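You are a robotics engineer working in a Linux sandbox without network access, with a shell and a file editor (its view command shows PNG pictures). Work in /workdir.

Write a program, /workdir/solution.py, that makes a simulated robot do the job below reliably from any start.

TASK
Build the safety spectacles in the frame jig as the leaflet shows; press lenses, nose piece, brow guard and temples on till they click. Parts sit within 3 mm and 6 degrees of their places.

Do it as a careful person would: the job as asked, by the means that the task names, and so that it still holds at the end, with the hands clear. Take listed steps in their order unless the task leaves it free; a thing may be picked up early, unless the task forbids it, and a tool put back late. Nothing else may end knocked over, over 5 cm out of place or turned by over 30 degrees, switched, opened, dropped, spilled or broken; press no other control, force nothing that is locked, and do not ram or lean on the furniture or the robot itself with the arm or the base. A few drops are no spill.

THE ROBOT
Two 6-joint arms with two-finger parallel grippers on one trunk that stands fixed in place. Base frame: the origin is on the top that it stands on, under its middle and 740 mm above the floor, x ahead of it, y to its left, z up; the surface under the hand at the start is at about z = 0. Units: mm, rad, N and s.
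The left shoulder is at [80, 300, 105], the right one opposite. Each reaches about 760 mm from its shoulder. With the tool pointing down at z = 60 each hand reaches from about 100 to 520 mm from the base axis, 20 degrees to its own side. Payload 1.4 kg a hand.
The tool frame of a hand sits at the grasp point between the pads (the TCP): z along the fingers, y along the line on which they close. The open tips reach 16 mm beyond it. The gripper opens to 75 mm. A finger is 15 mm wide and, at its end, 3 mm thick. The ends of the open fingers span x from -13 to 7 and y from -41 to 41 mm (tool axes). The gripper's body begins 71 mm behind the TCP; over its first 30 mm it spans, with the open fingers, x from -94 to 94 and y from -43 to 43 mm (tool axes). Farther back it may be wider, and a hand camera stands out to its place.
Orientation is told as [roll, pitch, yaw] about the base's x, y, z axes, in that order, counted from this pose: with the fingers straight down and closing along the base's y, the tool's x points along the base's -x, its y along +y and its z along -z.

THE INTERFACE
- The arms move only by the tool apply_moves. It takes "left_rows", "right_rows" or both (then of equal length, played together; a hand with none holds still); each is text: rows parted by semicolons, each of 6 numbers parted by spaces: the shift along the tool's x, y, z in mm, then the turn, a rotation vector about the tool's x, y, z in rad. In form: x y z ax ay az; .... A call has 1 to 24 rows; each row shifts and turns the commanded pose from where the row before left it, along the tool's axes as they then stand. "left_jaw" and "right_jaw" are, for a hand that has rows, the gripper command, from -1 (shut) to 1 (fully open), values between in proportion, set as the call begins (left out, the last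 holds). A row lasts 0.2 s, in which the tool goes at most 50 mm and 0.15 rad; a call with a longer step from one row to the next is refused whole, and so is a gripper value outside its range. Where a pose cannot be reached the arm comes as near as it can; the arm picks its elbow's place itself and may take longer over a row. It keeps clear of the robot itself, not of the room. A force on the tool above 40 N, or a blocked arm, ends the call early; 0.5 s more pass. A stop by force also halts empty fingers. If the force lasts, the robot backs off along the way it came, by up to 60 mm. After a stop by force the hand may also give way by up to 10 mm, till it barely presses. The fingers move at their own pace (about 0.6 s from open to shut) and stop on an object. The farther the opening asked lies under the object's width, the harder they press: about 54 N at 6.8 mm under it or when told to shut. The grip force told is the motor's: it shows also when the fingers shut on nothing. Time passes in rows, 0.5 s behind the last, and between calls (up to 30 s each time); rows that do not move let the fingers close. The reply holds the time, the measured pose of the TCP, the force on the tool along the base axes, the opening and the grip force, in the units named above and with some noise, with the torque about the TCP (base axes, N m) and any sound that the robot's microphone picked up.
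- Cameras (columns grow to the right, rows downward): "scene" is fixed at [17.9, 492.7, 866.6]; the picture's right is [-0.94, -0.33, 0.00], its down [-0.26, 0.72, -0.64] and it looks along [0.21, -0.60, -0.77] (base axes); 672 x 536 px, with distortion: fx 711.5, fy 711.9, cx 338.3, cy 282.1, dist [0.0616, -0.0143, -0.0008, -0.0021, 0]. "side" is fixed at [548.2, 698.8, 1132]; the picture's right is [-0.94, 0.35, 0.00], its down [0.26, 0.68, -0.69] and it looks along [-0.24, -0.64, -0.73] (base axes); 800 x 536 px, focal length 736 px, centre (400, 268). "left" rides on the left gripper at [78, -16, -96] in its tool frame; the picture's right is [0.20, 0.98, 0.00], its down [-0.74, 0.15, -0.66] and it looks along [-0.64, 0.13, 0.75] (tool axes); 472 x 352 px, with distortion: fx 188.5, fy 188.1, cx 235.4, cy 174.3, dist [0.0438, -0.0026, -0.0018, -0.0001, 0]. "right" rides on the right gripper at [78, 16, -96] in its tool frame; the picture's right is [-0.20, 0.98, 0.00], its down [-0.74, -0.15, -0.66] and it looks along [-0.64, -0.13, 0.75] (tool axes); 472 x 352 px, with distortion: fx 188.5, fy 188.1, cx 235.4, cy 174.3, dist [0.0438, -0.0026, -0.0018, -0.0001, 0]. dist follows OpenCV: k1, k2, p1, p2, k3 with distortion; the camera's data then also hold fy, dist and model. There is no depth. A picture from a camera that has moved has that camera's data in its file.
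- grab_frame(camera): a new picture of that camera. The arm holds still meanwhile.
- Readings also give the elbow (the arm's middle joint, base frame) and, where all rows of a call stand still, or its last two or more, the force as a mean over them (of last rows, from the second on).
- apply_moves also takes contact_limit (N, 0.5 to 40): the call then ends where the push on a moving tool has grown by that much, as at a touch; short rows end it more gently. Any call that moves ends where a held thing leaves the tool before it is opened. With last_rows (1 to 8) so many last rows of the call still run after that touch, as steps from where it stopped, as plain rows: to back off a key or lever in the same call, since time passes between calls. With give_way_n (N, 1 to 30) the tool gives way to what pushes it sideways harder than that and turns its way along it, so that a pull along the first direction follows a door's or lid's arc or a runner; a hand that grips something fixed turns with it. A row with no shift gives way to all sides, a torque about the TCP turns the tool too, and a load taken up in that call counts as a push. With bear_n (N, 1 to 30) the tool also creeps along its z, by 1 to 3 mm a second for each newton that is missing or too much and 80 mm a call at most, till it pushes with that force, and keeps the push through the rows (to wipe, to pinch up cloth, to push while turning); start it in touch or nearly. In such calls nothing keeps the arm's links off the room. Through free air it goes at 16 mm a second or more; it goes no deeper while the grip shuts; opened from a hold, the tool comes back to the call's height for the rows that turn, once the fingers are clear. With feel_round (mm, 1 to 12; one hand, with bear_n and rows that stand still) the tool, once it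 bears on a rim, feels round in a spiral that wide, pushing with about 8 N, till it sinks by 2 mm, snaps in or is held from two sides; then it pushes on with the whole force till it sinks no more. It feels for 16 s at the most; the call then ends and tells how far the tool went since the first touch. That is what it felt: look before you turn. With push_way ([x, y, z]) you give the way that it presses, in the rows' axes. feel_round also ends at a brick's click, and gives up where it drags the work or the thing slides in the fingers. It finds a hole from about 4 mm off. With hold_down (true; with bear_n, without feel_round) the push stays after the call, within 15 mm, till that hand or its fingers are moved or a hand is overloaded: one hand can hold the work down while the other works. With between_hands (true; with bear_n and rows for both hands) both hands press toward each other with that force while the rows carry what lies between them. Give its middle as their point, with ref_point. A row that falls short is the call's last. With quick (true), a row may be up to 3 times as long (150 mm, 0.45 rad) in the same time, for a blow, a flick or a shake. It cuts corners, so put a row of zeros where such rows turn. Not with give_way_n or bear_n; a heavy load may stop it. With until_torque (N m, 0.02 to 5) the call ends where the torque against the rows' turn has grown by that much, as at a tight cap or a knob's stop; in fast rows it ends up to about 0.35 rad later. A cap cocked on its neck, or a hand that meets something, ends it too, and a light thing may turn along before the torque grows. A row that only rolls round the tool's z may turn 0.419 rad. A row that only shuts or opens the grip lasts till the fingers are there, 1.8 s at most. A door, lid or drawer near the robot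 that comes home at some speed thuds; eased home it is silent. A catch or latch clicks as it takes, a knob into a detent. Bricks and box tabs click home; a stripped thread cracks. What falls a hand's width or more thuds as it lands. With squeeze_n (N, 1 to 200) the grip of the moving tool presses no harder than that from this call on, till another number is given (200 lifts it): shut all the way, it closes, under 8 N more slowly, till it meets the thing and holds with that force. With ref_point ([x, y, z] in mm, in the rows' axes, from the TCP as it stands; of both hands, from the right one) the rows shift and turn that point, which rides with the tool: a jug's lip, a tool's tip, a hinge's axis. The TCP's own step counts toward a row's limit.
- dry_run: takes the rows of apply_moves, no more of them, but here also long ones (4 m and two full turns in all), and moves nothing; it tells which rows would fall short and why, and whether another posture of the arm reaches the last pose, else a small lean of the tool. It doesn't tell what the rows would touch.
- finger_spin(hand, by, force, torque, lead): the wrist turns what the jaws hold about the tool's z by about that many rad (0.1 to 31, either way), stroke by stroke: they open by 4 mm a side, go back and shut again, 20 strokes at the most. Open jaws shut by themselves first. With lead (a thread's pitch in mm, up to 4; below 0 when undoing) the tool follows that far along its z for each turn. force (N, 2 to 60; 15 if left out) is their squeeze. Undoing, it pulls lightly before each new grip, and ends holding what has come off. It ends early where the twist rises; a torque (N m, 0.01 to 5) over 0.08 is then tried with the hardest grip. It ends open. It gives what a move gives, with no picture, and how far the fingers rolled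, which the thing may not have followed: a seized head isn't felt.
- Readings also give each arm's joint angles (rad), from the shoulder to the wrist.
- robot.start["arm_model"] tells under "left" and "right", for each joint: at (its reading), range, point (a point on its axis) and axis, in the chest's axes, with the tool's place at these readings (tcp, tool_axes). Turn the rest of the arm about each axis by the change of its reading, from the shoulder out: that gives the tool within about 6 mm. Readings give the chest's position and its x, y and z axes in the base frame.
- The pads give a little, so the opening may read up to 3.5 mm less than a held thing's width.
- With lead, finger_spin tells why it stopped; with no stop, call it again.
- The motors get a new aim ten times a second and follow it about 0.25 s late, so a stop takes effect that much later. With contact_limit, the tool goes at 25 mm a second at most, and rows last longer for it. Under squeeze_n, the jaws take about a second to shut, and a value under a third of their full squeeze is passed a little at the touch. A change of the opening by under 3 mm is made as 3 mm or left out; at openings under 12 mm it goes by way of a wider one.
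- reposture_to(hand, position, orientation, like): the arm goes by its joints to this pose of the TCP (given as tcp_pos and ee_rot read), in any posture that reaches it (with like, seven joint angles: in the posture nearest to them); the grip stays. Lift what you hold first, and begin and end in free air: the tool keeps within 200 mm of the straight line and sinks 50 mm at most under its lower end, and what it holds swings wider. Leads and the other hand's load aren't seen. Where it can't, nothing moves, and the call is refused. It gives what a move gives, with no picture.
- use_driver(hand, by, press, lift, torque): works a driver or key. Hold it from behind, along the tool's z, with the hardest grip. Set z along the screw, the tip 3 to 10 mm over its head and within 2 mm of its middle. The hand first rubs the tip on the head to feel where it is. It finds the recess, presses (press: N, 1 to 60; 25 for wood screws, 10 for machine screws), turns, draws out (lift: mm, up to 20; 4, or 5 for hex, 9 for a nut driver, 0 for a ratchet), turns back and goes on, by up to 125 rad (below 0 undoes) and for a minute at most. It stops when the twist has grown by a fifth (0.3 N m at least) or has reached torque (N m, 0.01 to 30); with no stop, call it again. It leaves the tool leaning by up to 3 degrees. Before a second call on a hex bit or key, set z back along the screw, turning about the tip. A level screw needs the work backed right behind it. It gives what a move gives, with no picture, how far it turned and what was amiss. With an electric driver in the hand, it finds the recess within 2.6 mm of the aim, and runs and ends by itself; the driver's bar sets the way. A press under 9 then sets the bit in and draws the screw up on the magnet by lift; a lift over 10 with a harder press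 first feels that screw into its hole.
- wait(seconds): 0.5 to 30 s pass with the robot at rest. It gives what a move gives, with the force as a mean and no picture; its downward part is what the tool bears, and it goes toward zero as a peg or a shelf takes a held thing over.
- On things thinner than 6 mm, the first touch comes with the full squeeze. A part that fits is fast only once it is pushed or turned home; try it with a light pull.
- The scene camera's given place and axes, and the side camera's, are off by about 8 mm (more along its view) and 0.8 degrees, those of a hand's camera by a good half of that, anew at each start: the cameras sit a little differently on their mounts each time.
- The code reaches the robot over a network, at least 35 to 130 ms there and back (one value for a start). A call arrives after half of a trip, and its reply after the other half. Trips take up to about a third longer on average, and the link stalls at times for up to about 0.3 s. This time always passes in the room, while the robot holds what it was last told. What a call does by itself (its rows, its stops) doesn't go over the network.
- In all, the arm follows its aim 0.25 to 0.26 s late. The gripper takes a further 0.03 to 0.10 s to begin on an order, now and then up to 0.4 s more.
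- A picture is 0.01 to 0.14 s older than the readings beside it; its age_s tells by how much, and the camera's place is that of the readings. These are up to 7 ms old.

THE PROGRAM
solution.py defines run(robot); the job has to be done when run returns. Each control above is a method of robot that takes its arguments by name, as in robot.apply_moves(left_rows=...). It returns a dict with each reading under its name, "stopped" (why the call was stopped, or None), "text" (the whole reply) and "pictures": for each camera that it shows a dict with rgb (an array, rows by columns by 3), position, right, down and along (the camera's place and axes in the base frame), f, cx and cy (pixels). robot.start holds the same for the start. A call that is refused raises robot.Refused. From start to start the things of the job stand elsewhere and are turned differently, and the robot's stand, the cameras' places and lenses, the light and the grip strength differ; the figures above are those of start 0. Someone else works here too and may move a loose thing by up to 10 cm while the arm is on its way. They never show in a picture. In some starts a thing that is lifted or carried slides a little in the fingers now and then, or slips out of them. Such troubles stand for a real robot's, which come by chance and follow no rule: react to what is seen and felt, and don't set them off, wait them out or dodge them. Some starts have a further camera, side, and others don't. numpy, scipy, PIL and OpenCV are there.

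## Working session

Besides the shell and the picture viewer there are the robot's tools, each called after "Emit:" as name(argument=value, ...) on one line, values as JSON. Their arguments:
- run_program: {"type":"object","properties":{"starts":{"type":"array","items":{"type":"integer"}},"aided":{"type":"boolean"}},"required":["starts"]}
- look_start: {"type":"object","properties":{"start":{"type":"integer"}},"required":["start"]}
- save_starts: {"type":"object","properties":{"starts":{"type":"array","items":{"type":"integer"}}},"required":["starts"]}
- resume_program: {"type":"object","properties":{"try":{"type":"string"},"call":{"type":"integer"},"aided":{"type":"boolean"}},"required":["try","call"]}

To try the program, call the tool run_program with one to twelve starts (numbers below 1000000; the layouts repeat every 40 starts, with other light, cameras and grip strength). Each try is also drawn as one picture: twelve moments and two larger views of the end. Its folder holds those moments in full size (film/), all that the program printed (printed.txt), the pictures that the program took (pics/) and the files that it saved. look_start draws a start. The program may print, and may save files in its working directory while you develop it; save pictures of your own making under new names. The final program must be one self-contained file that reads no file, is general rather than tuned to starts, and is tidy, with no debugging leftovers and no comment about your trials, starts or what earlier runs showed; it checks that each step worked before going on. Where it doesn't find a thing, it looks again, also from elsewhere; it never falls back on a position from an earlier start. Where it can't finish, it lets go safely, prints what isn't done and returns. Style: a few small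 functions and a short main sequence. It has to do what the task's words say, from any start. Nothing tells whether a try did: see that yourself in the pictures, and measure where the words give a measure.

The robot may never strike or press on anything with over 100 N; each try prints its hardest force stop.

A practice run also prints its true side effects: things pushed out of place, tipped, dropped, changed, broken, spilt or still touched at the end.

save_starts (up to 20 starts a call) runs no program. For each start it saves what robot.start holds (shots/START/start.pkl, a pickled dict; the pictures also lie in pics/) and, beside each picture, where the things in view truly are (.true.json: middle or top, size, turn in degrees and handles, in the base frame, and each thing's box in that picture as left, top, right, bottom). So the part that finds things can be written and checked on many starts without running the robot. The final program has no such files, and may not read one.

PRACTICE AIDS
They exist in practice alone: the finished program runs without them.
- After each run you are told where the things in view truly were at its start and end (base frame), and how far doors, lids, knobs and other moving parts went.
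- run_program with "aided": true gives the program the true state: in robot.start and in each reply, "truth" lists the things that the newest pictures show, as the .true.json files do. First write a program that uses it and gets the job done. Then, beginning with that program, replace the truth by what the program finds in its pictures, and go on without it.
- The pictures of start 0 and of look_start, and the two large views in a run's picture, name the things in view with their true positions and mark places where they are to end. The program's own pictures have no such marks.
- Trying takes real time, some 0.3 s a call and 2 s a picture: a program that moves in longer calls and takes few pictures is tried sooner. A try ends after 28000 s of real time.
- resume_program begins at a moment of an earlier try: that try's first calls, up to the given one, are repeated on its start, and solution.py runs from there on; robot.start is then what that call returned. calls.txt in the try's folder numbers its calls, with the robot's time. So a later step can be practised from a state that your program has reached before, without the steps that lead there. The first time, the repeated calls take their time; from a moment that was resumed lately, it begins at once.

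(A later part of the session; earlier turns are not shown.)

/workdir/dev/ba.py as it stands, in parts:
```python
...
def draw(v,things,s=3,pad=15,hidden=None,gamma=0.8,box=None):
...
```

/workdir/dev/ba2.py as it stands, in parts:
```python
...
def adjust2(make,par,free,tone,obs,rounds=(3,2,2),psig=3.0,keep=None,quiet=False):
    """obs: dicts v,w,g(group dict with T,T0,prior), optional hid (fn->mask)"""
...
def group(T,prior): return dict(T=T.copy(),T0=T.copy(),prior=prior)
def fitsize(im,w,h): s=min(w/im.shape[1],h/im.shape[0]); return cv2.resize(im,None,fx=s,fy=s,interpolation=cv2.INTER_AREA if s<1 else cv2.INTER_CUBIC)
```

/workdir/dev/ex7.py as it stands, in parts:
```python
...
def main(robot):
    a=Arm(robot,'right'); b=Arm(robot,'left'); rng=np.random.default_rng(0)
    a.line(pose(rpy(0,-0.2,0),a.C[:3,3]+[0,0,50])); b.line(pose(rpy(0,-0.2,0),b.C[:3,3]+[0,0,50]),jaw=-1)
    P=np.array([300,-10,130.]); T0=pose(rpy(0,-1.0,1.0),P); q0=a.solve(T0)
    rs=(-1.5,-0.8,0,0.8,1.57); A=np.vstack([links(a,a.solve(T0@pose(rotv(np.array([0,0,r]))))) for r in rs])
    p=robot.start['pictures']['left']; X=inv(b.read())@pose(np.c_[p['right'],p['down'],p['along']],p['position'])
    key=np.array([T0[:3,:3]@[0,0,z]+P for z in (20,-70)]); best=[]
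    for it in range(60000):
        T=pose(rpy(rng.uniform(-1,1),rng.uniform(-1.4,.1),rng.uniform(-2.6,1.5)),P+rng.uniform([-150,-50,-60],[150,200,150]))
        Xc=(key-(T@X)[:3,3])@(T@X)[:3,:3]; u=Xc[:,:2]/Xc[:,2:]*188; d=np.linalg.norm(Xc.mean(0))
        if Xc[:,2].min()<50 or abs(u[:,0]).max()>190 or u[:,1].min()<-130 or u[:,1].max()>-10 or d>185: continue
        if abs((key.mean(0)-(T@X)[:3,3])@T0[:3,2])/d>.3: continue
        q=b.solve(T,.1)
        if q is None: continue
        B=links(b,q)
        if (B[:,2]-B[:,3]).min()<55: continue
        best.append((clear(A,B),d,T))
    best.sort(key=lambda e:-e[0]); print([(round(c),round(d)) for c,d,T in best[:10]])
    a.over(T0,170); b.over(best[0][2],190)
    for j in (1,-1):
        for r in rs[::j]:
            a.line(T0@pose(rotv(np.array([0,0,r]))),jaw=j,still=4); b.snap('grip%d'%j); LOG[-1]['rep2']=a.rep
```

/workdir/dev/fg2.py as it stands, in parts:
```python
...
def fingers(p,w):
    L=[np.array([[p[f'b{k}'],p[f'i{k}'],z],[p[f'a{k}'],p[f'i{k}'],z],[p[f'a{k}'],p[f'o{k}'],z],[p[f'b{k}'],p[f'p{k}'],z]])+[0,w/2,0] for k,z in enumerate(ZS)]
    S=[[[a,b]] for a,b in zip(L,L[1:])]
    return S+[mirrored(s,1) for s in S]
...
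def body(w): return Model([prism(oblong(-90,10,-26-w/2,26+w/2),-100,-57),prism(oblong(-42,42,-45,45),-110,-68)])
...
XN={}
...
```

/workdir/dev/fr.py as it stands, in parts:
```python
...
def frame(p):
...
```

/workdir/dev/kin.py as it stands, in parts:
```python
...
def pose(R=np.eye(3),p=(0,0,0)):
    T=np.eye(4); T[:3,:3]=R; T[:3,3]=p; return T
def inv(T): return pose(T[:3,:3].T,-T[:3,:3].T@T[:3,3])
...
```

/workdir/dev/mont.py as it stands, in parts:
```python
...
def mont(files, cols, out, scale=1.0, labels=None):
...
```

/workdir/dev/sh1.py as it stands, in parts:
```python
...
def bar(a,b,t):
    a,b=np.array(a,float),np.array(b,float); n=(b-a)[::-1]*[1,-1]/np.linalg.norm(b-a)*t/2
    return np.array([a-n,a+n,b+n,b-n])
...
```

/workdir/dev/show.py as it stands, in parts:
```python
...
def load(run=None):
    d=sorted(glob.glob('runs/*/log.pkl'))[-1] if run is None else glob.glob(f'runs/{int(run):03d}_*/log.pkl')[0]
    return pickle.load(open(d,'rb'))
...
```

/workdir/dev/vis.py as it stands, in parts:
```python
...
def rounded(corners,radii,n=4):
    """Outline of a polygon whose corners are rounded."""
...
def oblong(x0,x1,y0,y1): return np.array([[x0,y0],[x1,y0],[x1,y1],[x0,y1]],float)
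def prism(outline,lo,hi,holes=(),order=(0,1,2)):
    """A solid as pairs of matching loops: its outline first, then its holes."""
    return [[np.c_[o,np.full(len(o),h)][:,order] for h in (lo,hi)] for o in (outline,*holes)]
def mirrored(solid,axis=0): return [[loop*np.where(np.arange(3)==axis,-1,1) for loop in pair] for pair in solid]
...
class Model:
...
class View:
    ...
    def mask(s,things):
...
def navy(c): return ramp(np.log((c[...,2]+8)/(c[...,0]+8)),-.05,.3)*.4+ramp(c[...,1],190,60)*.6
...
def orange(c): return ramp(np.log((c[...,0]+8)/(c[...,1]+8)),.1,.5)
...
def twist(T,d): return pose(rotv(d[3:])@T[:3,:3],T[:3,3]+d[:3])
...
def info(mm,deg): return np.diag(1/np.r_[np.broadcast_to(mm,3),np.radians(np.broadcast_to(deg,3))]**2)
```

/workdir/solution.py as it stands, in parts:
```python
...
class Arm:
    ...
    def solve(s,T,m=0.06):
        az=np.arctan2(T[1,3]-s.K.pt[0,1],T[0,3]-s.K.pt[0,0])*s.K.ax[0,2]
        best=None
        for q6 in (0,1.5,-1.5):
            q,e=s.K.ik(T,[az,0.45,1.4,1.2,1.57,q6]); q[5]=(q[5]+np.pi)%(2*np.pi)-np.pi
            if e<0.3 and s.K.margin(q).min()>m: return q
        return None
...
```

View /workdir/v/s.png

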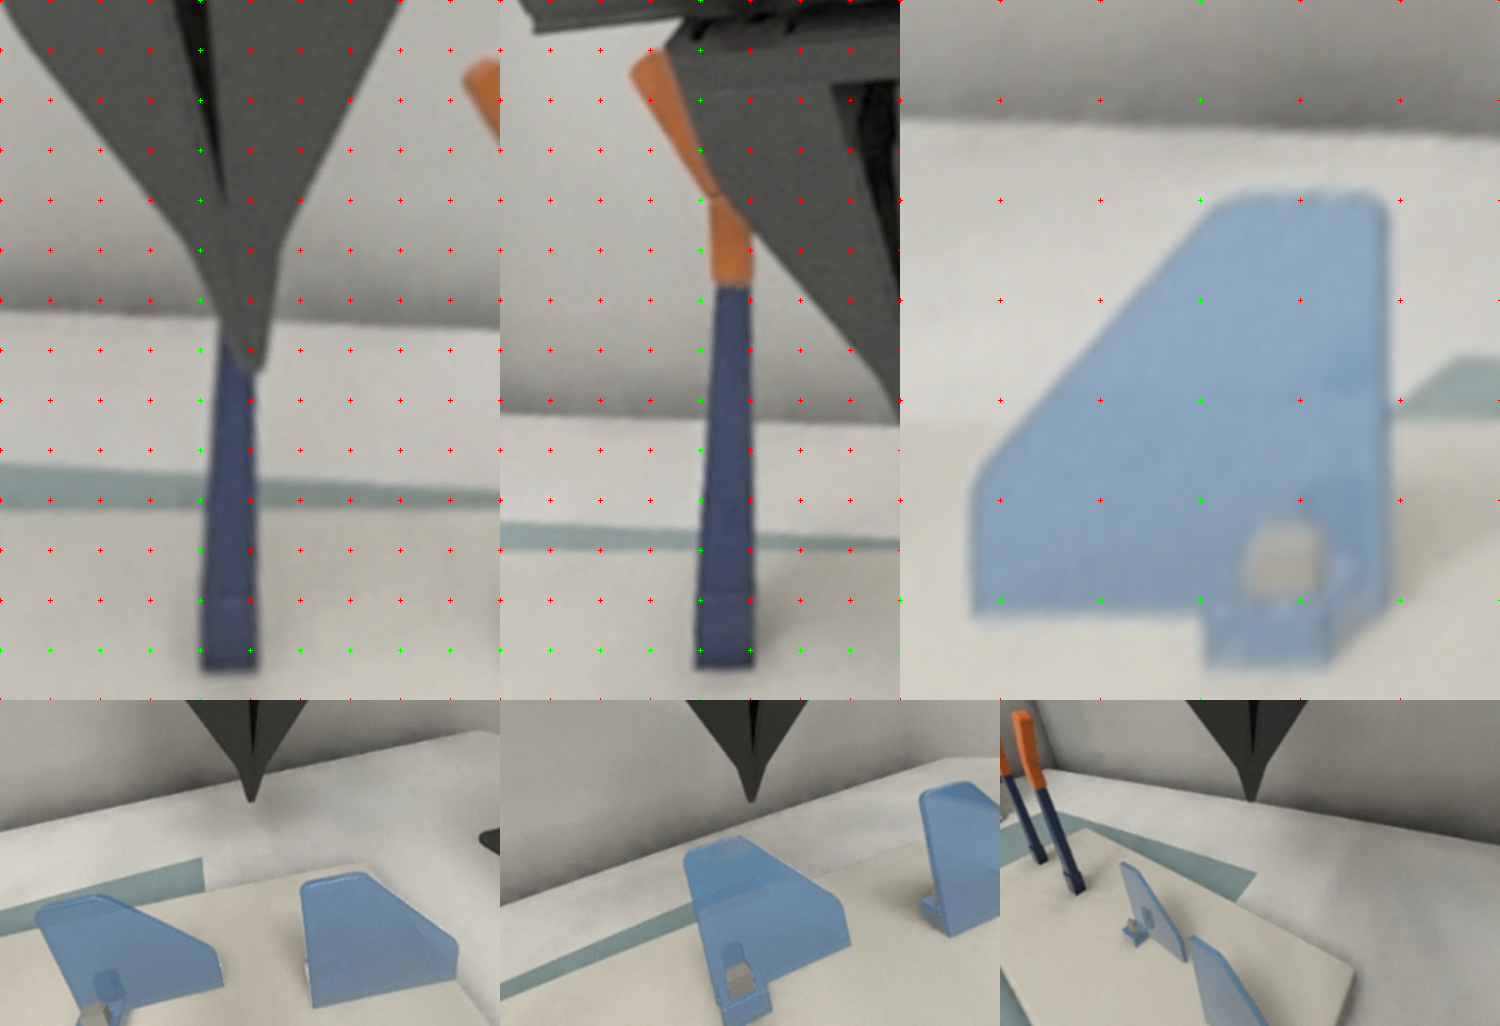

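```bash
cd /workdir; cat > dev/sh3.py <<'E'
from ba2 import *
from sh1 import bar,best
from fg2 import fingers,body
FG=pickle.load(open('dev/fg2.pkl','rb'))
C=pickle.load(open('dev/c0.pkl','rb')); V=lambda i:View(C[i][0],C[i][1])
def hand(i,w=0):
    v=V(i); from fg2 import XN
    T=v.T@inv(XN['right'])@pose(p=[-4.9,-.9,9]); return v.mask([(Model(fingers(FG,w)),T),(body(w),T)])
S=(2,0,1)
def temple(p,w=None):
    return [prism(oblong(-p['sx'],p['sx'],-p['sy'],p['sy']),0,p['sz']),
      prism(np.array([(-p['w0'],p['sz']),(p['w0'],p['sz']),(p['w1'],76),(-p['w1'],76)]),-p['t'],p['t'],order=S),
      prism(oblong(-p['w2'],p['w2'],76,94),-p['t2'],p['t2'],order=S),prism(bar((p['y0'],93),(p['y1'],p['z1']),2*p['w3']),-p['t2'],p['t2'],order=S)]
TP=dict(sx=3.5,sy=5.5,sz=14,w0=5,w1=3.2,t=2.5,w2=4,t2=3,y0=0,y1=-16,z1=119,w3=4)
def navor(c): return np.maximum(navy(c),orange(c))
def shield(p,w=1):
    s=[prism(rounded([(p['y1'],0),(p['y1'],42),(p['yt'],42),(p['y0'],p['zl']),(p['y0'],0)],[0,3,3,3,0],2),p['x0'],p['x1'],order=S),
       prism(oblong(-p['cx'],p['x0'],-p['cy'],p['cy']),0,p['cz'])]
    return s if w>0 else [mirrored(k) for k in s]
SP=dict(y1=6,yt=-11,y0=-35,zl=13,x0=4.5,x1=6.5,cx=3.5,cy=5.5,cz=4)
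if __name__=='__main__':
    ims=[];out={}
    for name,make,P,free,tone,items in [('temple',temple,TP,[k for k in TP if k not in('sz',)],navor,[(pose(Rz(-95),[x,y,8]),1,i) for x,y in((328,-365.6),(393,-371.6)) for i in (35,36,37,38,39,18,17)]),
        ('shield',shield,SP,[k for k in SP if k not in('cx',)],sky,[(pose(Rz(-95),[258.6,-358.8,8]),1,i) for i in (15,16,17,35,36,39,40,41,42)]+[(pose(Rz(-95),[194.3,-352.8,8]),-1,i) for i in (15,17,42,37)])]:
        obs=[]
        for T0,w,i in items:
            M=Model(make(P,w),tone); v=V(i); hid=hand(i)
            T,H,q=max([fit(M,T0,info(6,2),[v],(8,5,3,2),hidden=[hid],start=twist(T0,np.array([dx,dy,0,0,0,0.]))) for dx in(-5,0,5) for dy in (-5,0,5)],key=lambda a:a[2])
            print(name,i,gap(T,T0)*[1,1,1,57,57,57],round(q,2))
            if q>.45: g=group(T0,info(4,1)); g['T']=T; obs.append(dict(v=v,w=w,g=g,hid=lambda o,h=hid:h,step=1))
        p=adjust2(make,P,free,tone,obs,rounds=(3,3,2,2),psig=2); out[name]=p
        print(np.mean([gap(o['g']['T'],o['g']['T0']) for o in obs],0)*[1,1,1,57,57,57])
        for o in obs[::max(1,len(obs)//6)][:6]: ims.append(fitsize(draw(o['v'],[(Model(make(p,o['w']),tone,1),o['g']['T'])],4,8,hidden=o['hid'](o)),260,400))
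    mont(ims,6,'v/s.png'); pickle.dump(out,open('dev/sh3.pkl','wb'))
E
python dev/sh3.py
```

```text
right [ 78.27  16.37 -96.3 ] [0.49 0.58 0.26] [0.05 0.06 0.06]
left [ 78.44 -16.51 -95.93] [1.02 0.79 0.26] [0.06 0.05 0.07]
temple 35 [-1.53  3.57  1.33 -0.13  1.36 -0.33] 1.0
temple 36 [-0.22 -0.78 -4.04 -0.28  0.98 -0.23] 0.95
temple 37 [-2.3   0.5  -1.56  0.06  1.5  -0.19] 0.99
temple 38 [-1.05  2.24 -0.02 -1.38  1.09 -0.21] 0.94
temple 39 [-0.93  5.06  1.37  0.32  1.26  0.05] 0.99
temple 18 [ 1.07 -0.82  0.94  0.17  0.27  0.04] 0.36
temple 17 [ 8.26 -2.02 -5.03 -1.17  0.99 -1.03] 0.96
temple 35 [-0.28 -3.41 -4.75 -1.59  0.73  0.19] 0.93
temple 36 [ 3.43 -3.75 -7.07 -0.52  1.14 -0.93] 0.99
temple 37 [-1.28 -1.58 -4.15 -1.61  0.91 -1.05] 0.96
temple 38 [-0.84  1.26 -3.07 -1.2   0.67  0.78] 0.91
temple 39 [-1.65  2.15 -0.49 -0.07  1.35  0.04] 0.98
temple 18 [-0.32  2.05 -1.03 -0.49  0.05 -0.09] 1.0
temple 17 [ 5.82 -1.08 -2.97 -1.32  0.49 -0.95] 0.8
median res [0.07 0.1  0.07 0.11 0.09 0.09 0.1  0.09 0.14 0.12 0.1  0.28 0.12]
sx=2.91(0.07), sy=5.72(0.05), w0=5.62(0.05), w1=3.09(0.06), t=2.08(0.05), w2=3.54(0.07), t2=2.79(0.05), y0=-1.46(0.20), y1=-16.90(0.21), z1=117.91(0.43), w3=3.88(0.06)
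[-0.88  0.89 -1.56 -0.54  1.01 -0.01]
shield 15 [ 0.37  2.85 -3.7   0.69  1.69 -2.3 ] 0.72
shield 16 [-0.74  2.22 -4.02 -1.24  0.74 -0.56] 0.78
shield 17 [ 5.18 -1.33 -4.84 -1.3   1.27 -0.74] 0.86
shield 35 [-2.83 -2.54 -4.51  0.13  1.41 -0.6 ] 0.94
shield 36 [-0.5  -0.2  -4.02 -0.89  0.67 -0.58] 0.91
shield 39 [-2.54 -0.25 -2.04 -0.54  0.44 -0.54] 0.95
shield 40 [ 0.21  4.72 -3.29 -2.11  0.82 -0.8 ] 0.59
shield 41 [ 1.19  4.99 -4.77 -2.13  1.13 -0.55] 0.67
shield 42 [ 2.36  2.58 -5.33  0.06  0.1   0.02] 0.96
shield 15 [-2.11  0.93 -6.99  0.26  1.64 -1.24] 0.81
shield 17 [ 1.99  0.38 -2.72 -0.74  0.2  -1.42] 0.9
shield 42 [ 0.34  1.49 -3.61  0.81  0.12  0.28] 0.82
shield 37 [-3.75 -0.72 -2.44 -0.99  1.09 -0.17] 0.94
median res [0.13 0.11 0.12 0.1  0.13 0.07 0.1  0.11 0.1  0.12 0.06 0.11 0.1 ]
y1=6.92(0.10), yt=-8.86(0.15), y0=-34.19(0.16), zl=13.81(0.11), x0=4.23(0.10), x1=5.71(0.14), cy=5.79(0.07), cz=3.81(0.53)
[-0.37  1.63 -3.4  -0.57  0.28 -0.18]
```

View /workdir/v/s.png

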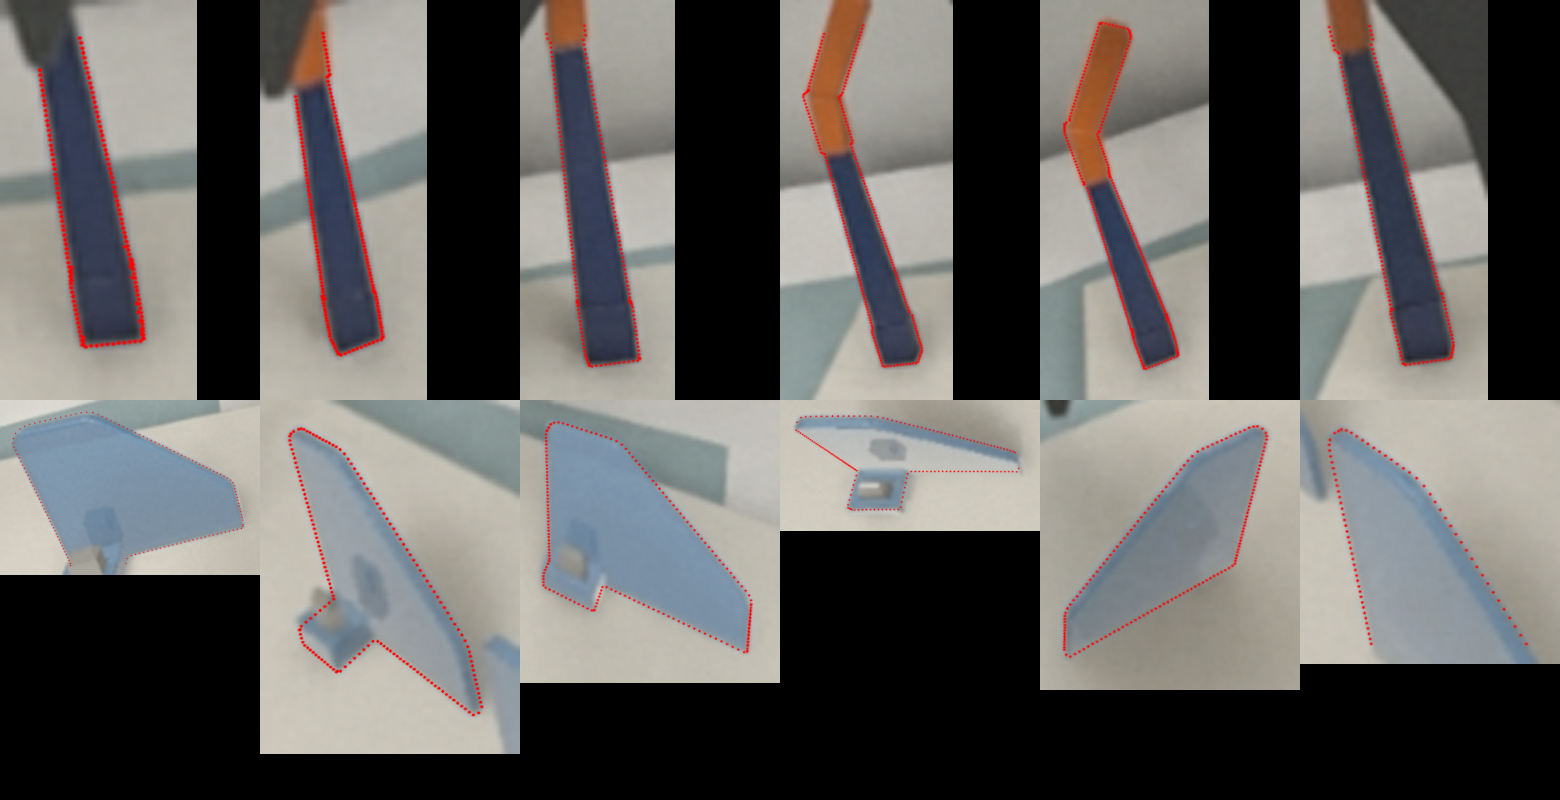

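```bash
mkdir -p /workdir/src; cd /workdir
cat > src/a_geo.py <<'E'
"""Builds the safety spectacles in the frame jig. Lengths are in mm, poses are 4 x 4 matrices."""
from itertools import product

import cv2
import numpy as np
from numpy.linalg import inv, norm
from scipy.optimize import least_squares
from scipy.spatial.transform import Rotation


class Trouble(Exception):
    """A step did not work."""


# ---------------------------------------------------------------- poses

def pose(axes=np.eye(3), at=(0, 0, 0)):
    result = np.eye(4)
    result[:3, :3], result[:3, 3] = axes, at
    return result


def shift(x=0, y=0, z=0):
    return pose(at=(x, y, z))


def turn(x=0, y=0, z=0):
    """A turn by degrees about x, then y, then z."""
    return pose(Rotation.from_euler("xyz", (x, y, z), degrees=True).as_matrix())


def carry(frame, points):
    return np.asarray(points) @ frame[:3, :3].T + frame[:3, 3]


def twist(frame, step):
    """The pose shifted by step[:3] and turned about its own origin by the rotation vector step[3:]."""
    return pose(cv2.Rodrigues(np.array(step[3:], float))[0] @ frame[:3, :3], frame[:3, 3] + step[:3])


def gap(goal, start):
    """The twist that takes start to goal."""
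    spin = Rotation.from_matrix(goal[..., :3, :3] @ np.swapaxes(start[..., :3, :3], -1, -2))
    return np.concatenate([goal[..., :3, 3] - start[..., :3, 3], spin.as_rotvec()], -1)


def apart(one, other):
    """Distance and angle in degrees between two poses."""
    step = gap(one, other)
    return norm(step[:3]), np.degrees(norm(step[3:]))


def trust(mm, degrees):
    """Weight of a pose that is known within so many mm and degrees."""
    return np.diag(np.r_[np.broadcast_to(mm, 3), np.radians(np.broadcast_to(degrees, 3))] ** -2.0)


def ramp(value, low, high):
    return np.clip((value - low) / (high - low), 0, 1)


DOWN = turn(y=180)

E
cat > src/b_shapes.py <<'E'

# ---------------------------------------------------------------- shapes
# Parts are drawn as they sit in the frame: x along the brow, y toward the brow, z up.

def oblong(x0, x1, y0, y1):
    return np.array([[x0, y0], [x1, y0], [x1, y1], [x0, y1]], float)


def strip(start, end, width):
    start, end = np.array(start), np.array(end)
    side = (end - start)[::-1] * [1, -1] / norm(end - start) * width / 2
    return np.array([start - side, start + side, end + side, end - side])


def rounded(corners, radii, steps=4):
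    corners, outline = np.array(corners, float), []
    for k, radius in enumerate(np.broadcast_to(radii, len(corners))):
        back, on = (leg / norm(leg) for leg in corners[[k - 1, (k + 1) % len(corners)]] - corners[k])
        half = np.arccos(back @ on) / 2
        middle = (back + on) / norm(back + on) / np.sin(half)
        for t in np.linspace(0, 1, steps + 1 if radius else 1):
            ray = (back * (1 - t) + on * t) / np.tan(half) - middle
            outline.append(corners[k] + radius * (middle + ray / norm(ray)))
    return np.array(outline)


def prism(outline, low, high, holes=(), axes=(0, 1, 2)):
    """A solid as pairs of matching loops: its outline first, then its holes."""
    return [[np.c_[loop, np.full(len(loop), level)][:, axes] for level in (low, high)] for loop in (outline, *holes)]


def mirrored(solids, axis=0):
    return [[[loop * (1 - 2 * np.eye(3)[axis]) for loop in pair] for pair in solid] for solid in solids]


def tint(colours, more, less):
    return np.log((colours[..., more] + 8) / (colours[..., less] + 8))


def navy(c):
    return 0.4 * ramp(tint(c, 2, 0), -0.05, 0.3) + 0.6 * ramp(c[..., 1], 190, 60)


def yellow(c):
    return ramp(tint(c, 1, 2), 0.15, 0.7) * ramp(tint(c, 0, 1), 0.5, 0.35)


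def orange(c):
    return ramp(tint(c, 0, 1), 0.1, 0.5)


def navy_or_orange(c):
    return np.maximum(navy(c), orange(c))


def sky(c):
    return ramp(tint(c, 2, 0), -0.05, 0.25)


def dark(c):
    return ramp(c.mean(-1), 170, 50)


def grey(c):
    return ramp(c.max(-1), 125, 65)


class Shape:
    """Solids, points along their edges, and a function that tells how much a colour looks like them."""

    def __init__(self, solids, tone=None, spacing=1.5):
        self.solids, self.tone = solids, tone
        pairs = [pair for solid in solids for pair in solid]
        starts = np.vstack([np.vstack([a, b, a]) for a, b in pairs])
        edges = np.vstack([np.vstack([np.roll(a, -1, 0), np.roll(b, -1, 0), b]) for a, b in pairs]) - starts
        lengths = norm(edges, axis=1)
        counts = np.maximum(1, np.round(lengths / spacing)).astype(int)
        along = np.concatenate([(np.arange(n) + 0.5) / n for n in counts])
        self.points = np.repeat(starts, counts, 0) + np.repeat(edges, counts, 0) * along[:, None]
        self.directions = np.repeat(edges / lengths[:, None], counts, 0)
        self.low, self.high = starts.min(0), starts.max(0)
        self.middle = (self.low + self.high) / 2


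def frame_solids():
    half = rounded([(0, -0.8), (9.1, -0.8), (15.9, -25), (59.7, -25), (62.4, 6.2), (73.7, 6.2), (73.7, 25), (0, 25)],
                   [0, 0, 13, 13, 0, 0, 0, 0])[1:-1]
    outline = np.vstack([half, half[::-1] * [-1, 1]])
    corners = np.array([(11.5, 13.2), (20.4, -18.9), (54.2, -18.9), (56.9, 13.2)])
    opening = rounded(corners, 6.9)
    seat = rounded((corners - corners.mean(0)) * 1.13 + corners.mean(0), 8.9)
    side = [prism(oblong(64.5, 73.7, 6.2, 25), 26.8, 30), prism(oblong(66, 72, 9, 21), 35.2, 37.5),
            prism(rounded(oblong(28.3, 31.7, 19.3, 22.7), 1.6, 1), 26.8, 32)]
    return [prism(outline, 22, 24.2, [opening, opening * [-1, 1]]),
            prism(outline, 24.2, 26.85, [seat, seat * [-1, 1]])] + side + mirrored(side)


def lens_solids():
    return [prism(rounded([(-26, 18), (-16.2, -17.8), (21, -17.8), (24, 18)], 8.8), 0, 5)]


def nose_solids():
    leg = [prism(strip((4.54, -4.3), (9.95, -20.3), 3), 0, 12)]
    return [prism(rounded(oblong(-6, 6, -6.2, 6), 0.8, 2), 0, 12)] + leg + mirrored(leg)


def guard_solids():
    x = np.linspace(-1, 1, 13)
    outline = np.vstack([np.c_[52 * x, 12.3 + 6.7 * x * x], [(52, 0), (-52, 0)]])
    return [prism(outline, -4, 4, axes=(0, 2, 1))]


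def shield_solids():
    plate = rounded([(6.9, 0), (6.9, 42), (-8.9, 42), (-34.2, 13.8), (-34.2, 0)], [0, 3, 3, 3, 0], 2)
    return [prism(plate, 4.2, 5.8, axes=(2, 0, 1)), prism(oblong(-3.5, 4.2, -5.8, 5.8), 0, 3.8)]


def temple_solids():
    sideways = (2, 0, 1)
    return [prism(oblong(-3.1, 3.1, -5.7, 5.7), 0, 14),
            prism(np.array([(-5.6, 14), (5.6, 14), (3.1, 76), (-3.1, 76)]), -2.1, 2.1, axes=sideways),
            prism(oblong(-3.6, 3.6, 76, 94), -2.8, 2.8, axes=sideways),
            prism(strip((-1.4, 93), (-16.9, 118), 7.7), -2.8, 2.8, axes=sideways)]


def finger_solids(opening):
    """Both fingers in the tool frame: at each z their far and near x, inner y, and near and far outer y."""
    levels = [(16, -4.2, 6.8, 0, 2.45, 1.3), (0, -17.9, 7, 0, 5.2, 4.2),
              (-12, -28.4, 7.3, 0.7, 7.2, 6), (-58, -72, 7.8, 3.6, 26, 19.5)]
    loops = [np.array([(far, inner, z), (near, inner, z), (near, outer, z), (far, rear, z)]) + (0, opening / 2, 0)
             for z, far, near, inner, outer, rear in levels]
    finger = [[[a, b]] for a, b in zip(loops, loops[1:])]
    return finger + mirrored(finger, 1)


def palm_solids(opening):
    return [prism(oblong(-92, 9, -26 - opening / 2, 26 + opening / 2), -74, -58),
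            prism(oblong(-42, 42, -43, 43), -105, -70)]


FRAME = Shape(frame_solids(), navy)
RIGHT_LENS, LEFT_LENS = Shape(lens_solids(), dark), Shape(mirrored(lens_solids()), dark)
NOSE = Shape(nose_solids(), yellow, 1)
GUARD = Shape(guard_solids(), orange)
RIGHT_SHIELD, LEFT_SHIELD = Shape(shield_solids(), sky, 1), Shape(mirrored(shield_solids()), sky, 1)
TEMPLE = Shape(temple_solids(), navy_or_orange, 1)

E
cat > src/c_vision.py <<'E'

# ---------------------------------------------------------------- vision

FINE = 4  # masks are drawn this many times finer than the picture


def camera_pose(picture):
    axes = Rotation.from_matrix(np.c_[picture["right"], picture["down"], picture["along"]])
    return pose(axes.as_matrix(), picture["position"])


def peek(mask, spots):
    columns, rows = np.round(spots).astype(int).T
    return mask[np.clip(rows, 0, mask.shape[0] - 1), np.clip(columns, 0, mask.shape[1] - 1)] > 0


def across(steps):
    return steps[:, ::-1] * [1, -1] / np.maximum(norm(steps, axis=1), 1e-9)[:, None]


class View:
    """A picture and the pose of its camera."""

    def __init__(self, picture, camera):
        self.camera = camera
        self.rgb = picture["rgb"].astype(np.float32)
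        bright = self.rgb[self.rgb.min(-1) >= np.percentile(self.rgb.min(-1), 75)]
        self.rgb *= 195 / np.median(bright, 0)
        self.size = np.array(self.rgb.shape[1::-1])
        self.focal = np.array([picture["f"], picture.get("fy", picture["f"])])
        self.centre = np.array([picture["cx"], picture["cy"]])
        self.lens = np.array(picture.get("dist", np.zeros(5)), float)

    def pixels(self, local):
        k1, k2, p1, p2, k3 = self.lens
        x, y = (local[:, :2] / np.maximum(local[:, 2:], 1)).T
        r = np.minimum(x * x + y * y, 6)
        gain = 1 + r * (k1 + r * (k2 + r * k3))
        return self.centre + self.focal * np.c_[x * gain + 2 * p1 * x * y + p2 * (r + 2 * x * x),
                                                y * gain + 2 * p2 * x * y + p1 * (r + 2 * y * y)]

    def project(self, points):
        return self.pixels(carry(inv(self.camera), points))

    def spots(self, local):
        """Where points in the camera's frame lie in a mask, which has no distortion."""
        return np.clip((local[:, :2] / np.maximum(local[:, 2:], 1) * self.focal + self.centre) * FINE, -3e4, 3e4)

    def mask(self, things):
        """The silhouette of things, each given as solids and a pose."""
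        mask = np.zeros(self.size[::-1] * FINE, np.uint8)
        for solids, place in things:
            local = inv(self.camera) @ place
            for solid in solids:
                if carry(local, np.vstack(solid[0]))[:, 2].min() < 5:
                    continue
                pairs = [[np.round(8 * self.spots(carry(local, loop))).astype(np.int32) for loop in pair]
                         for pair in solid]
                for loops in zip(*pairs):
                    cv2.fillPoly(mask, loops, 1, shift=3)
                for a, b in pairs:
                    for wall in np.stack([a, np.roll(a, -1, 0), np.roll(b, -1, 0), b], 1):
                        cv2.fillConvexPoly(mask, wall, 1, shift=3)
        return mask

    def outline(self, shape, place, hidden):
        """The shape's points that lie on its visible outline, their pixels and their outward normals."""
        local = inv(self.camera) @ place
        points, ahead = carry(local, shape.points), carry(local, shape.points + 0.1 * shape.directions)
        mask, spots, pixels = self.mask([(shape.solids, place)]), self.spots(points), self.pixels(points)
        steps = self.spots(ahead) - spots
        outward = np.where(peek(mask, spots + 1.7 * across(steps)), -1, 1)[:, None]
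        normals = across(steps) * outward
        keep = (points[:, 2] > 10) & (pixels > 4).all(1) & (pixels < self.size - 5).all(1)
        keep &= norm(steps, axis=1) * points[:, 2] > 0.03 * FINE * self.focal[0]
        for reach in (-FINE, -1.7, 1.7, 2 * FINE):
            keep &= peek(mask, spots + reach * normals) == (reach < 0)
        for reach in (-2, 0, 2.5):
            keep &= ~peek(hidden, spots + reach * FINE * normals)
        return shape.points[keep], pixels[keep], (across(self.pixels(ahead) - pixels) * outward)[keep]

    def colours(self, pixels):
        pixels = pixels.astype(np.float32)
        return cv2.remap(self.rgb, pixels[..., 0], pixels[..., 1], cv2.INTER_LINEAR, borderMode=cv2.BORDER_REPLICATE)

    def edges(self, tone, pixels, normals, reach):
        """Along each normal, the pixel where the thing's colour ends, and how clear that edge is."""
        offsets = np.arange(-2 * reach - 5, 2 * reach + 6) / 2
        lines = pixels[:, None] + offsets[:, None] * normals[:, None]
        colours = sum(self.colours(lines + side * across(normals)[:, None]) for side in (-0.7, 0, 0.7)) / 3
        likeness, slope = tone(colours), norm(colours[:, 2:] - colours[:, :-2], axis=2)
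        slope = (slope[:, :-2] + 2 * slope[:, 1:-1] + slope[:, 2:]) / 4
        before, here, after, offsets = slope[:, 2:-4], slope[:, 3:-3], slope[:, 4:-2], offsets[5:-5]
        clear = np.clip(likeness[:, 2:-8] - likeness[:, 8:-2], 0, 1) * np.minimum(here / 15, 1)
        clear *= (here >= before) & (here >= after)
        best = np.arange(len(pixels)), np.argmax(clear * np.sqrt(here) * np.exp(-0.7 * (offsets / reach) ** 2), 1)
        bend = np.minimum(before[best] - 2 * here[best] + after[best], -1e-6)
        offset = offsets[best[1]] + np.clip((before[best] - after[best]) / bend, -1, 1) / 4
        return pixels + offset[:, None] * normals, clear[best]


class Fit:
    """The pose that lays a shape's outline on the edges in views, given with masks of what is hidden there.

    prior is the weight of the guess, weight that of the result, and quality the share of the outline that was found.
    """

    def __init__(self, shape, sights, guess, prior, reaches=(6, 4, 2, 2), start=None):
        self.place, self.weight, self.quality, self.count = guess if start is None else start, prior, 0, 0
        for reach in reaches:
            outlines = [(view, *view.outline(shape, self.place, hidden)) for view, hidden in sights]
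            self.matches = [(view, points, normals, *view.edges(shape.tone, pixels, normals, reach))
                            for view, points, pixels, normals in outlines if len(points)]
            if not self.matches:
                return
            clear = np.concatenate([match[-1] for match in self.matches])
            for scale in (reach / 2, reach / 3, reach / 4):
                self.improve(np.minimum(3 * clear, 1) * (clear > 0.08), scale, guess, prior)
        found = (np.abs(self.misses(self.place)) < 0.8) & (clear > 0.08)
        self.quality, self.count = found.mean(), found.sum()

    def misses(self, place):
        return np.concatenate([((view.project(carry(place, points)) - edges) * normals).sum(1)
                               for view, points, normals, edges, _ in self.matches])

    def improve(self, weights, scale, guess, prior):
        misses = self.misses(self.place)
        slopes = np.stack([(self.misses(twist(self.place, step)) - misses) / step.max()
                           for step in np.diag([1e-2] * 3 + [1e-4] * 3)])
        weighted = slopes * weights / (1 + (misses / scale) ** 2) ** 2 / max(scale, 1) ** 2
        self.weight = weighted @ slopes.T + prior
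        pull = weighted @ misses + prior @ gap(self.place, guess)
        self.place = twist(self.place, -np.linalg.solve(self.weight, pull))


def best_fit(shape, sights, guess, prior, spread):
    """The best of the fits that start at the guess and so many mm around it."""
    steps = np.vstack([np.zeros(3), spread * np.eye(3), -spread * np.eye(3)])
    rough = max((Fit(shape, sights, guess, prior, (10, 6, 3), shift(*step) @ guess) for step in steps),
                key=lambda fit: fit.count * fit.quality)
    return Fit(shape, sights, guess, prior, (3, 2, 2), rough.place)

E
python - <<'E'
import json,glob,numpy as np
for n in range(40):
    if n==33: continue
    T={}
    for f in glob.glob(f'shots/{n}/pics/*.true.json'):
        for t in json.load(open(f))['things']: T[t['name']+(str(round(t['centre'][0])) if t['name']=='click temple' else '')]=t
    r=lambda t:round(np.hypot(t['centre'][0]-60,t['centre'][1]+300))
    g=T.get('brow guard'); o=T.get('nose piece'); F=T.get('frame front')
    f=lambda t,k=0:'-' if t is None else '(%d,%d) r%d'%(*t['centre'][:2],r(t))+(' rel%d'%((t['yaw']-np.degrees(np.arctan2(t['centre'][1]+300,t['centre'][0]-60))+180)%360-180) if k else '')
    print(n,'F',F and F['centre'][:2],'g',f(g,1),'n',f(o,1),'lens',f(T.get('right safety lens')),'te',max([r(t) for k,t in T.items() if 'temple' in k]+[0]),'sh',f(T.get('left side shield')))
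E
```

```text
0 F [351.0, -185.0] g (463,-164) r425 rel-137 n (253,-243) r201 rel64 lens (245,5) r357 te 334 sh (180,-350) r130
1 F [351.0, -185.0] g (193,-77) r260 rel-135 n (460,-294) r400 rel-39 lens (375,19) r448 te 336 sh (178,-395) r151
2 F [351.0, -185.0] g (450,-208) r401 rel122 n (415,-86) r415 rel-129 lens (362,7) r431 te 414 sh (252,-418) r225
3 F None g (431,-366) r377 rel-146 n (208,-42) r297 rel32 lens (328,84) r468 te 407 sh (258,-257) r203
4 F None g (188,-284) r129 rel-31 n (448,-91) r441 rel173 lens (299,-107) r307 te 421 sh (226,-530) r284
5 F None g (207,-101) r247 rel-43 n (463,-150) r430 rel-41 lens (316,79) r457 te 379 sh (231,-284) r172
6 F None g (445,-118) r426 rel-148 n (438,-21) r470 rel-154 lens (321,83) r463 te 385 sh (238,-283) r179
7 F [351.0, -85.0] g (128,-176) r141 rel140 n (249,-133) r252 rel-169 lens (292,88) r452 te 405 sh (259,-292) r199
8 F [351.0, -185.0] g (163,-107) r219 rel168 n (295,-262) r238 rel-61 lens (377,26) r455 te 350 sh (191,-418) r176
9 F [351.0, -185.0] g (471,-283) r411 rel78 n (335,-82) r351 rel-70 lens (357,6) r426 te 359 sh (203,-352) r152
10 F None g (476,-251) r419 rel100 n (292,-288) r232 rel-22 lens (295,-106) r305 te 372 sh (179,-430) r176
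11 F [351.0, -185.0] g (475,-176) r433 rel-118 n (498,-335) r439 rel139 lens (332,-15) r394 te 367 sh (211,-354) r160
12 F None g (122,-26) r281 rel-95 n (265,-142) r259 rel-49 lens (274,111) r463 te 391 sh (243,-283) r184
13 F None g (436,-149) r405 rel65 n (483,-160) r446 rel64 lens (309,100) r471 te 402 sh (260,-326) r202
14 F None g (200,-135) r216 rel179 n (143,-1) r310 rel-142 lens (371,58) r474 te 355 sh (209,-316) r150
15 F [351.0, -85.0] g (450,-69) r453 rel71 n (336,154) r531 rel29 lens (342,79) r472 te 428 sh (279,-272) r221
16 F [351.0, -185.0] g (488,-148) r454 rel39 n (212,-47) r295 rel-65 lens (362,10) r433 te 404 sh (258,-373) r211
17 F [351.0, -185.0] g (472,-201) r424 rel-36 n (395,-265) r337 rel-4 lens (368,3) r432 te 338 sh (194,-406) r171
18 F None g (215,-261) r160 rel-26 n (437,-66) r444 rel26 lens (369,-85) r376 te 368 sh (174,-431) r174
19 F [351.0, -185.0] g (186,-204) r158 rel97 n (176,-73) r255 rel145 lens - te 375 sh (216,-368) r170
20 F None g (222,-73) r279 rel158 n (444,-118) r425 rel-116 lens (371,113) r517 te 377 sh (243,-265) r186
21 F [301.0, -185.0] g (169,-107) r222 rel-91 n (358,21) r438 rel82 lens (220,20) r358 te 371 sh (205,-381) r166
22 F None g (299,43) r418 rel-63 n (245,-141) r244 rel49 lens (313,128) r497 te 424 sh (283,-328) r225
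23 F None g (197,-106) r237 rel-137 n (220,22) r360 rel65 lens (228,113) r446 te 408 sh (261,-291) r201
24 F [351.0, -85.0] g (461,-148) r429 rel-152 n (213,136) r462 rel-34 lens (373,84) r495 te 364 sh (224,-336) r168
25 F None g (475,-157) r439 rel-165 n (475,-72) r474 rel44 lens (317,114) r487 te 400 sh (256,-261) r200
26 F None g (473,-94) r462 rel7 n (159,20) r335 rel130 lens (364,122) r520 te 424 sh (277,-280) r218
27 F [351.0, -185.0] g (454,-265) r396 rel-157 n (440,-102) r428 rel-150 lens (294,9) r388 te 415 sh (263,-369) r214
28 F None g (120,-135) r176 rel-124 n (266,-106) r283 rel141 lens (280,131) r484 te 424 sh (277,-290) r217
29 F [351.0, -185.0] g (281,-208) r239 rel76 n (258,-103) r279 rel-104 lens (276,3) r372 te 377 sh (226,-337) r170
30 F [351.0, -185.0] g (205,-178) r189 rel33 n (305,-207) r262 rel170 lens (350,-17) r405 te 387 sh (235,-344) r180
31 F None g (232,-73) r285 rel96 n (421,-121) r403 rel-97 lens (304,118) r484 te 401 sh (256,-265) r199
32 F [351.0, -185.0] g (498,-303) r438 rel81 n (196,-192) r174 rel-96 lens (329,1) r404 te 337 sh (177,-368) r135
34 F None g (187,-164) r186 rel132 n (413,4) r466 rel174 lens (339,91) r480 te 382 sh (235,-297) r175
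35 F [351.0, -285.0] g (215,-289) r155 rel66 n (384,-171) r349 rel-38 lens (330,-75) r351 te 352 sh (161,-494) r219
36 F None g (448,-106) r434 rel53 n (460,95) r562 rel137 lens (323,105) r483 te 384 sh (236,-286) r177
37 F None g (276,-359) r224 rel43 n (389,74) r498 rel-83 lens (270,95) r447 te 383 sh (234,-239) r184
38 F None g (442,-133) r417 rel-130 n (235,-56) r300 rel67 lens (340,38) r439 te 384 sh (237,-321) r178
39 F [351.0, -285.0] g (467,-332) r408 rel-138 n (367,-46) r398 rel-179 lens (291,-105) r302 te 363 sh (174,-518) r246
```

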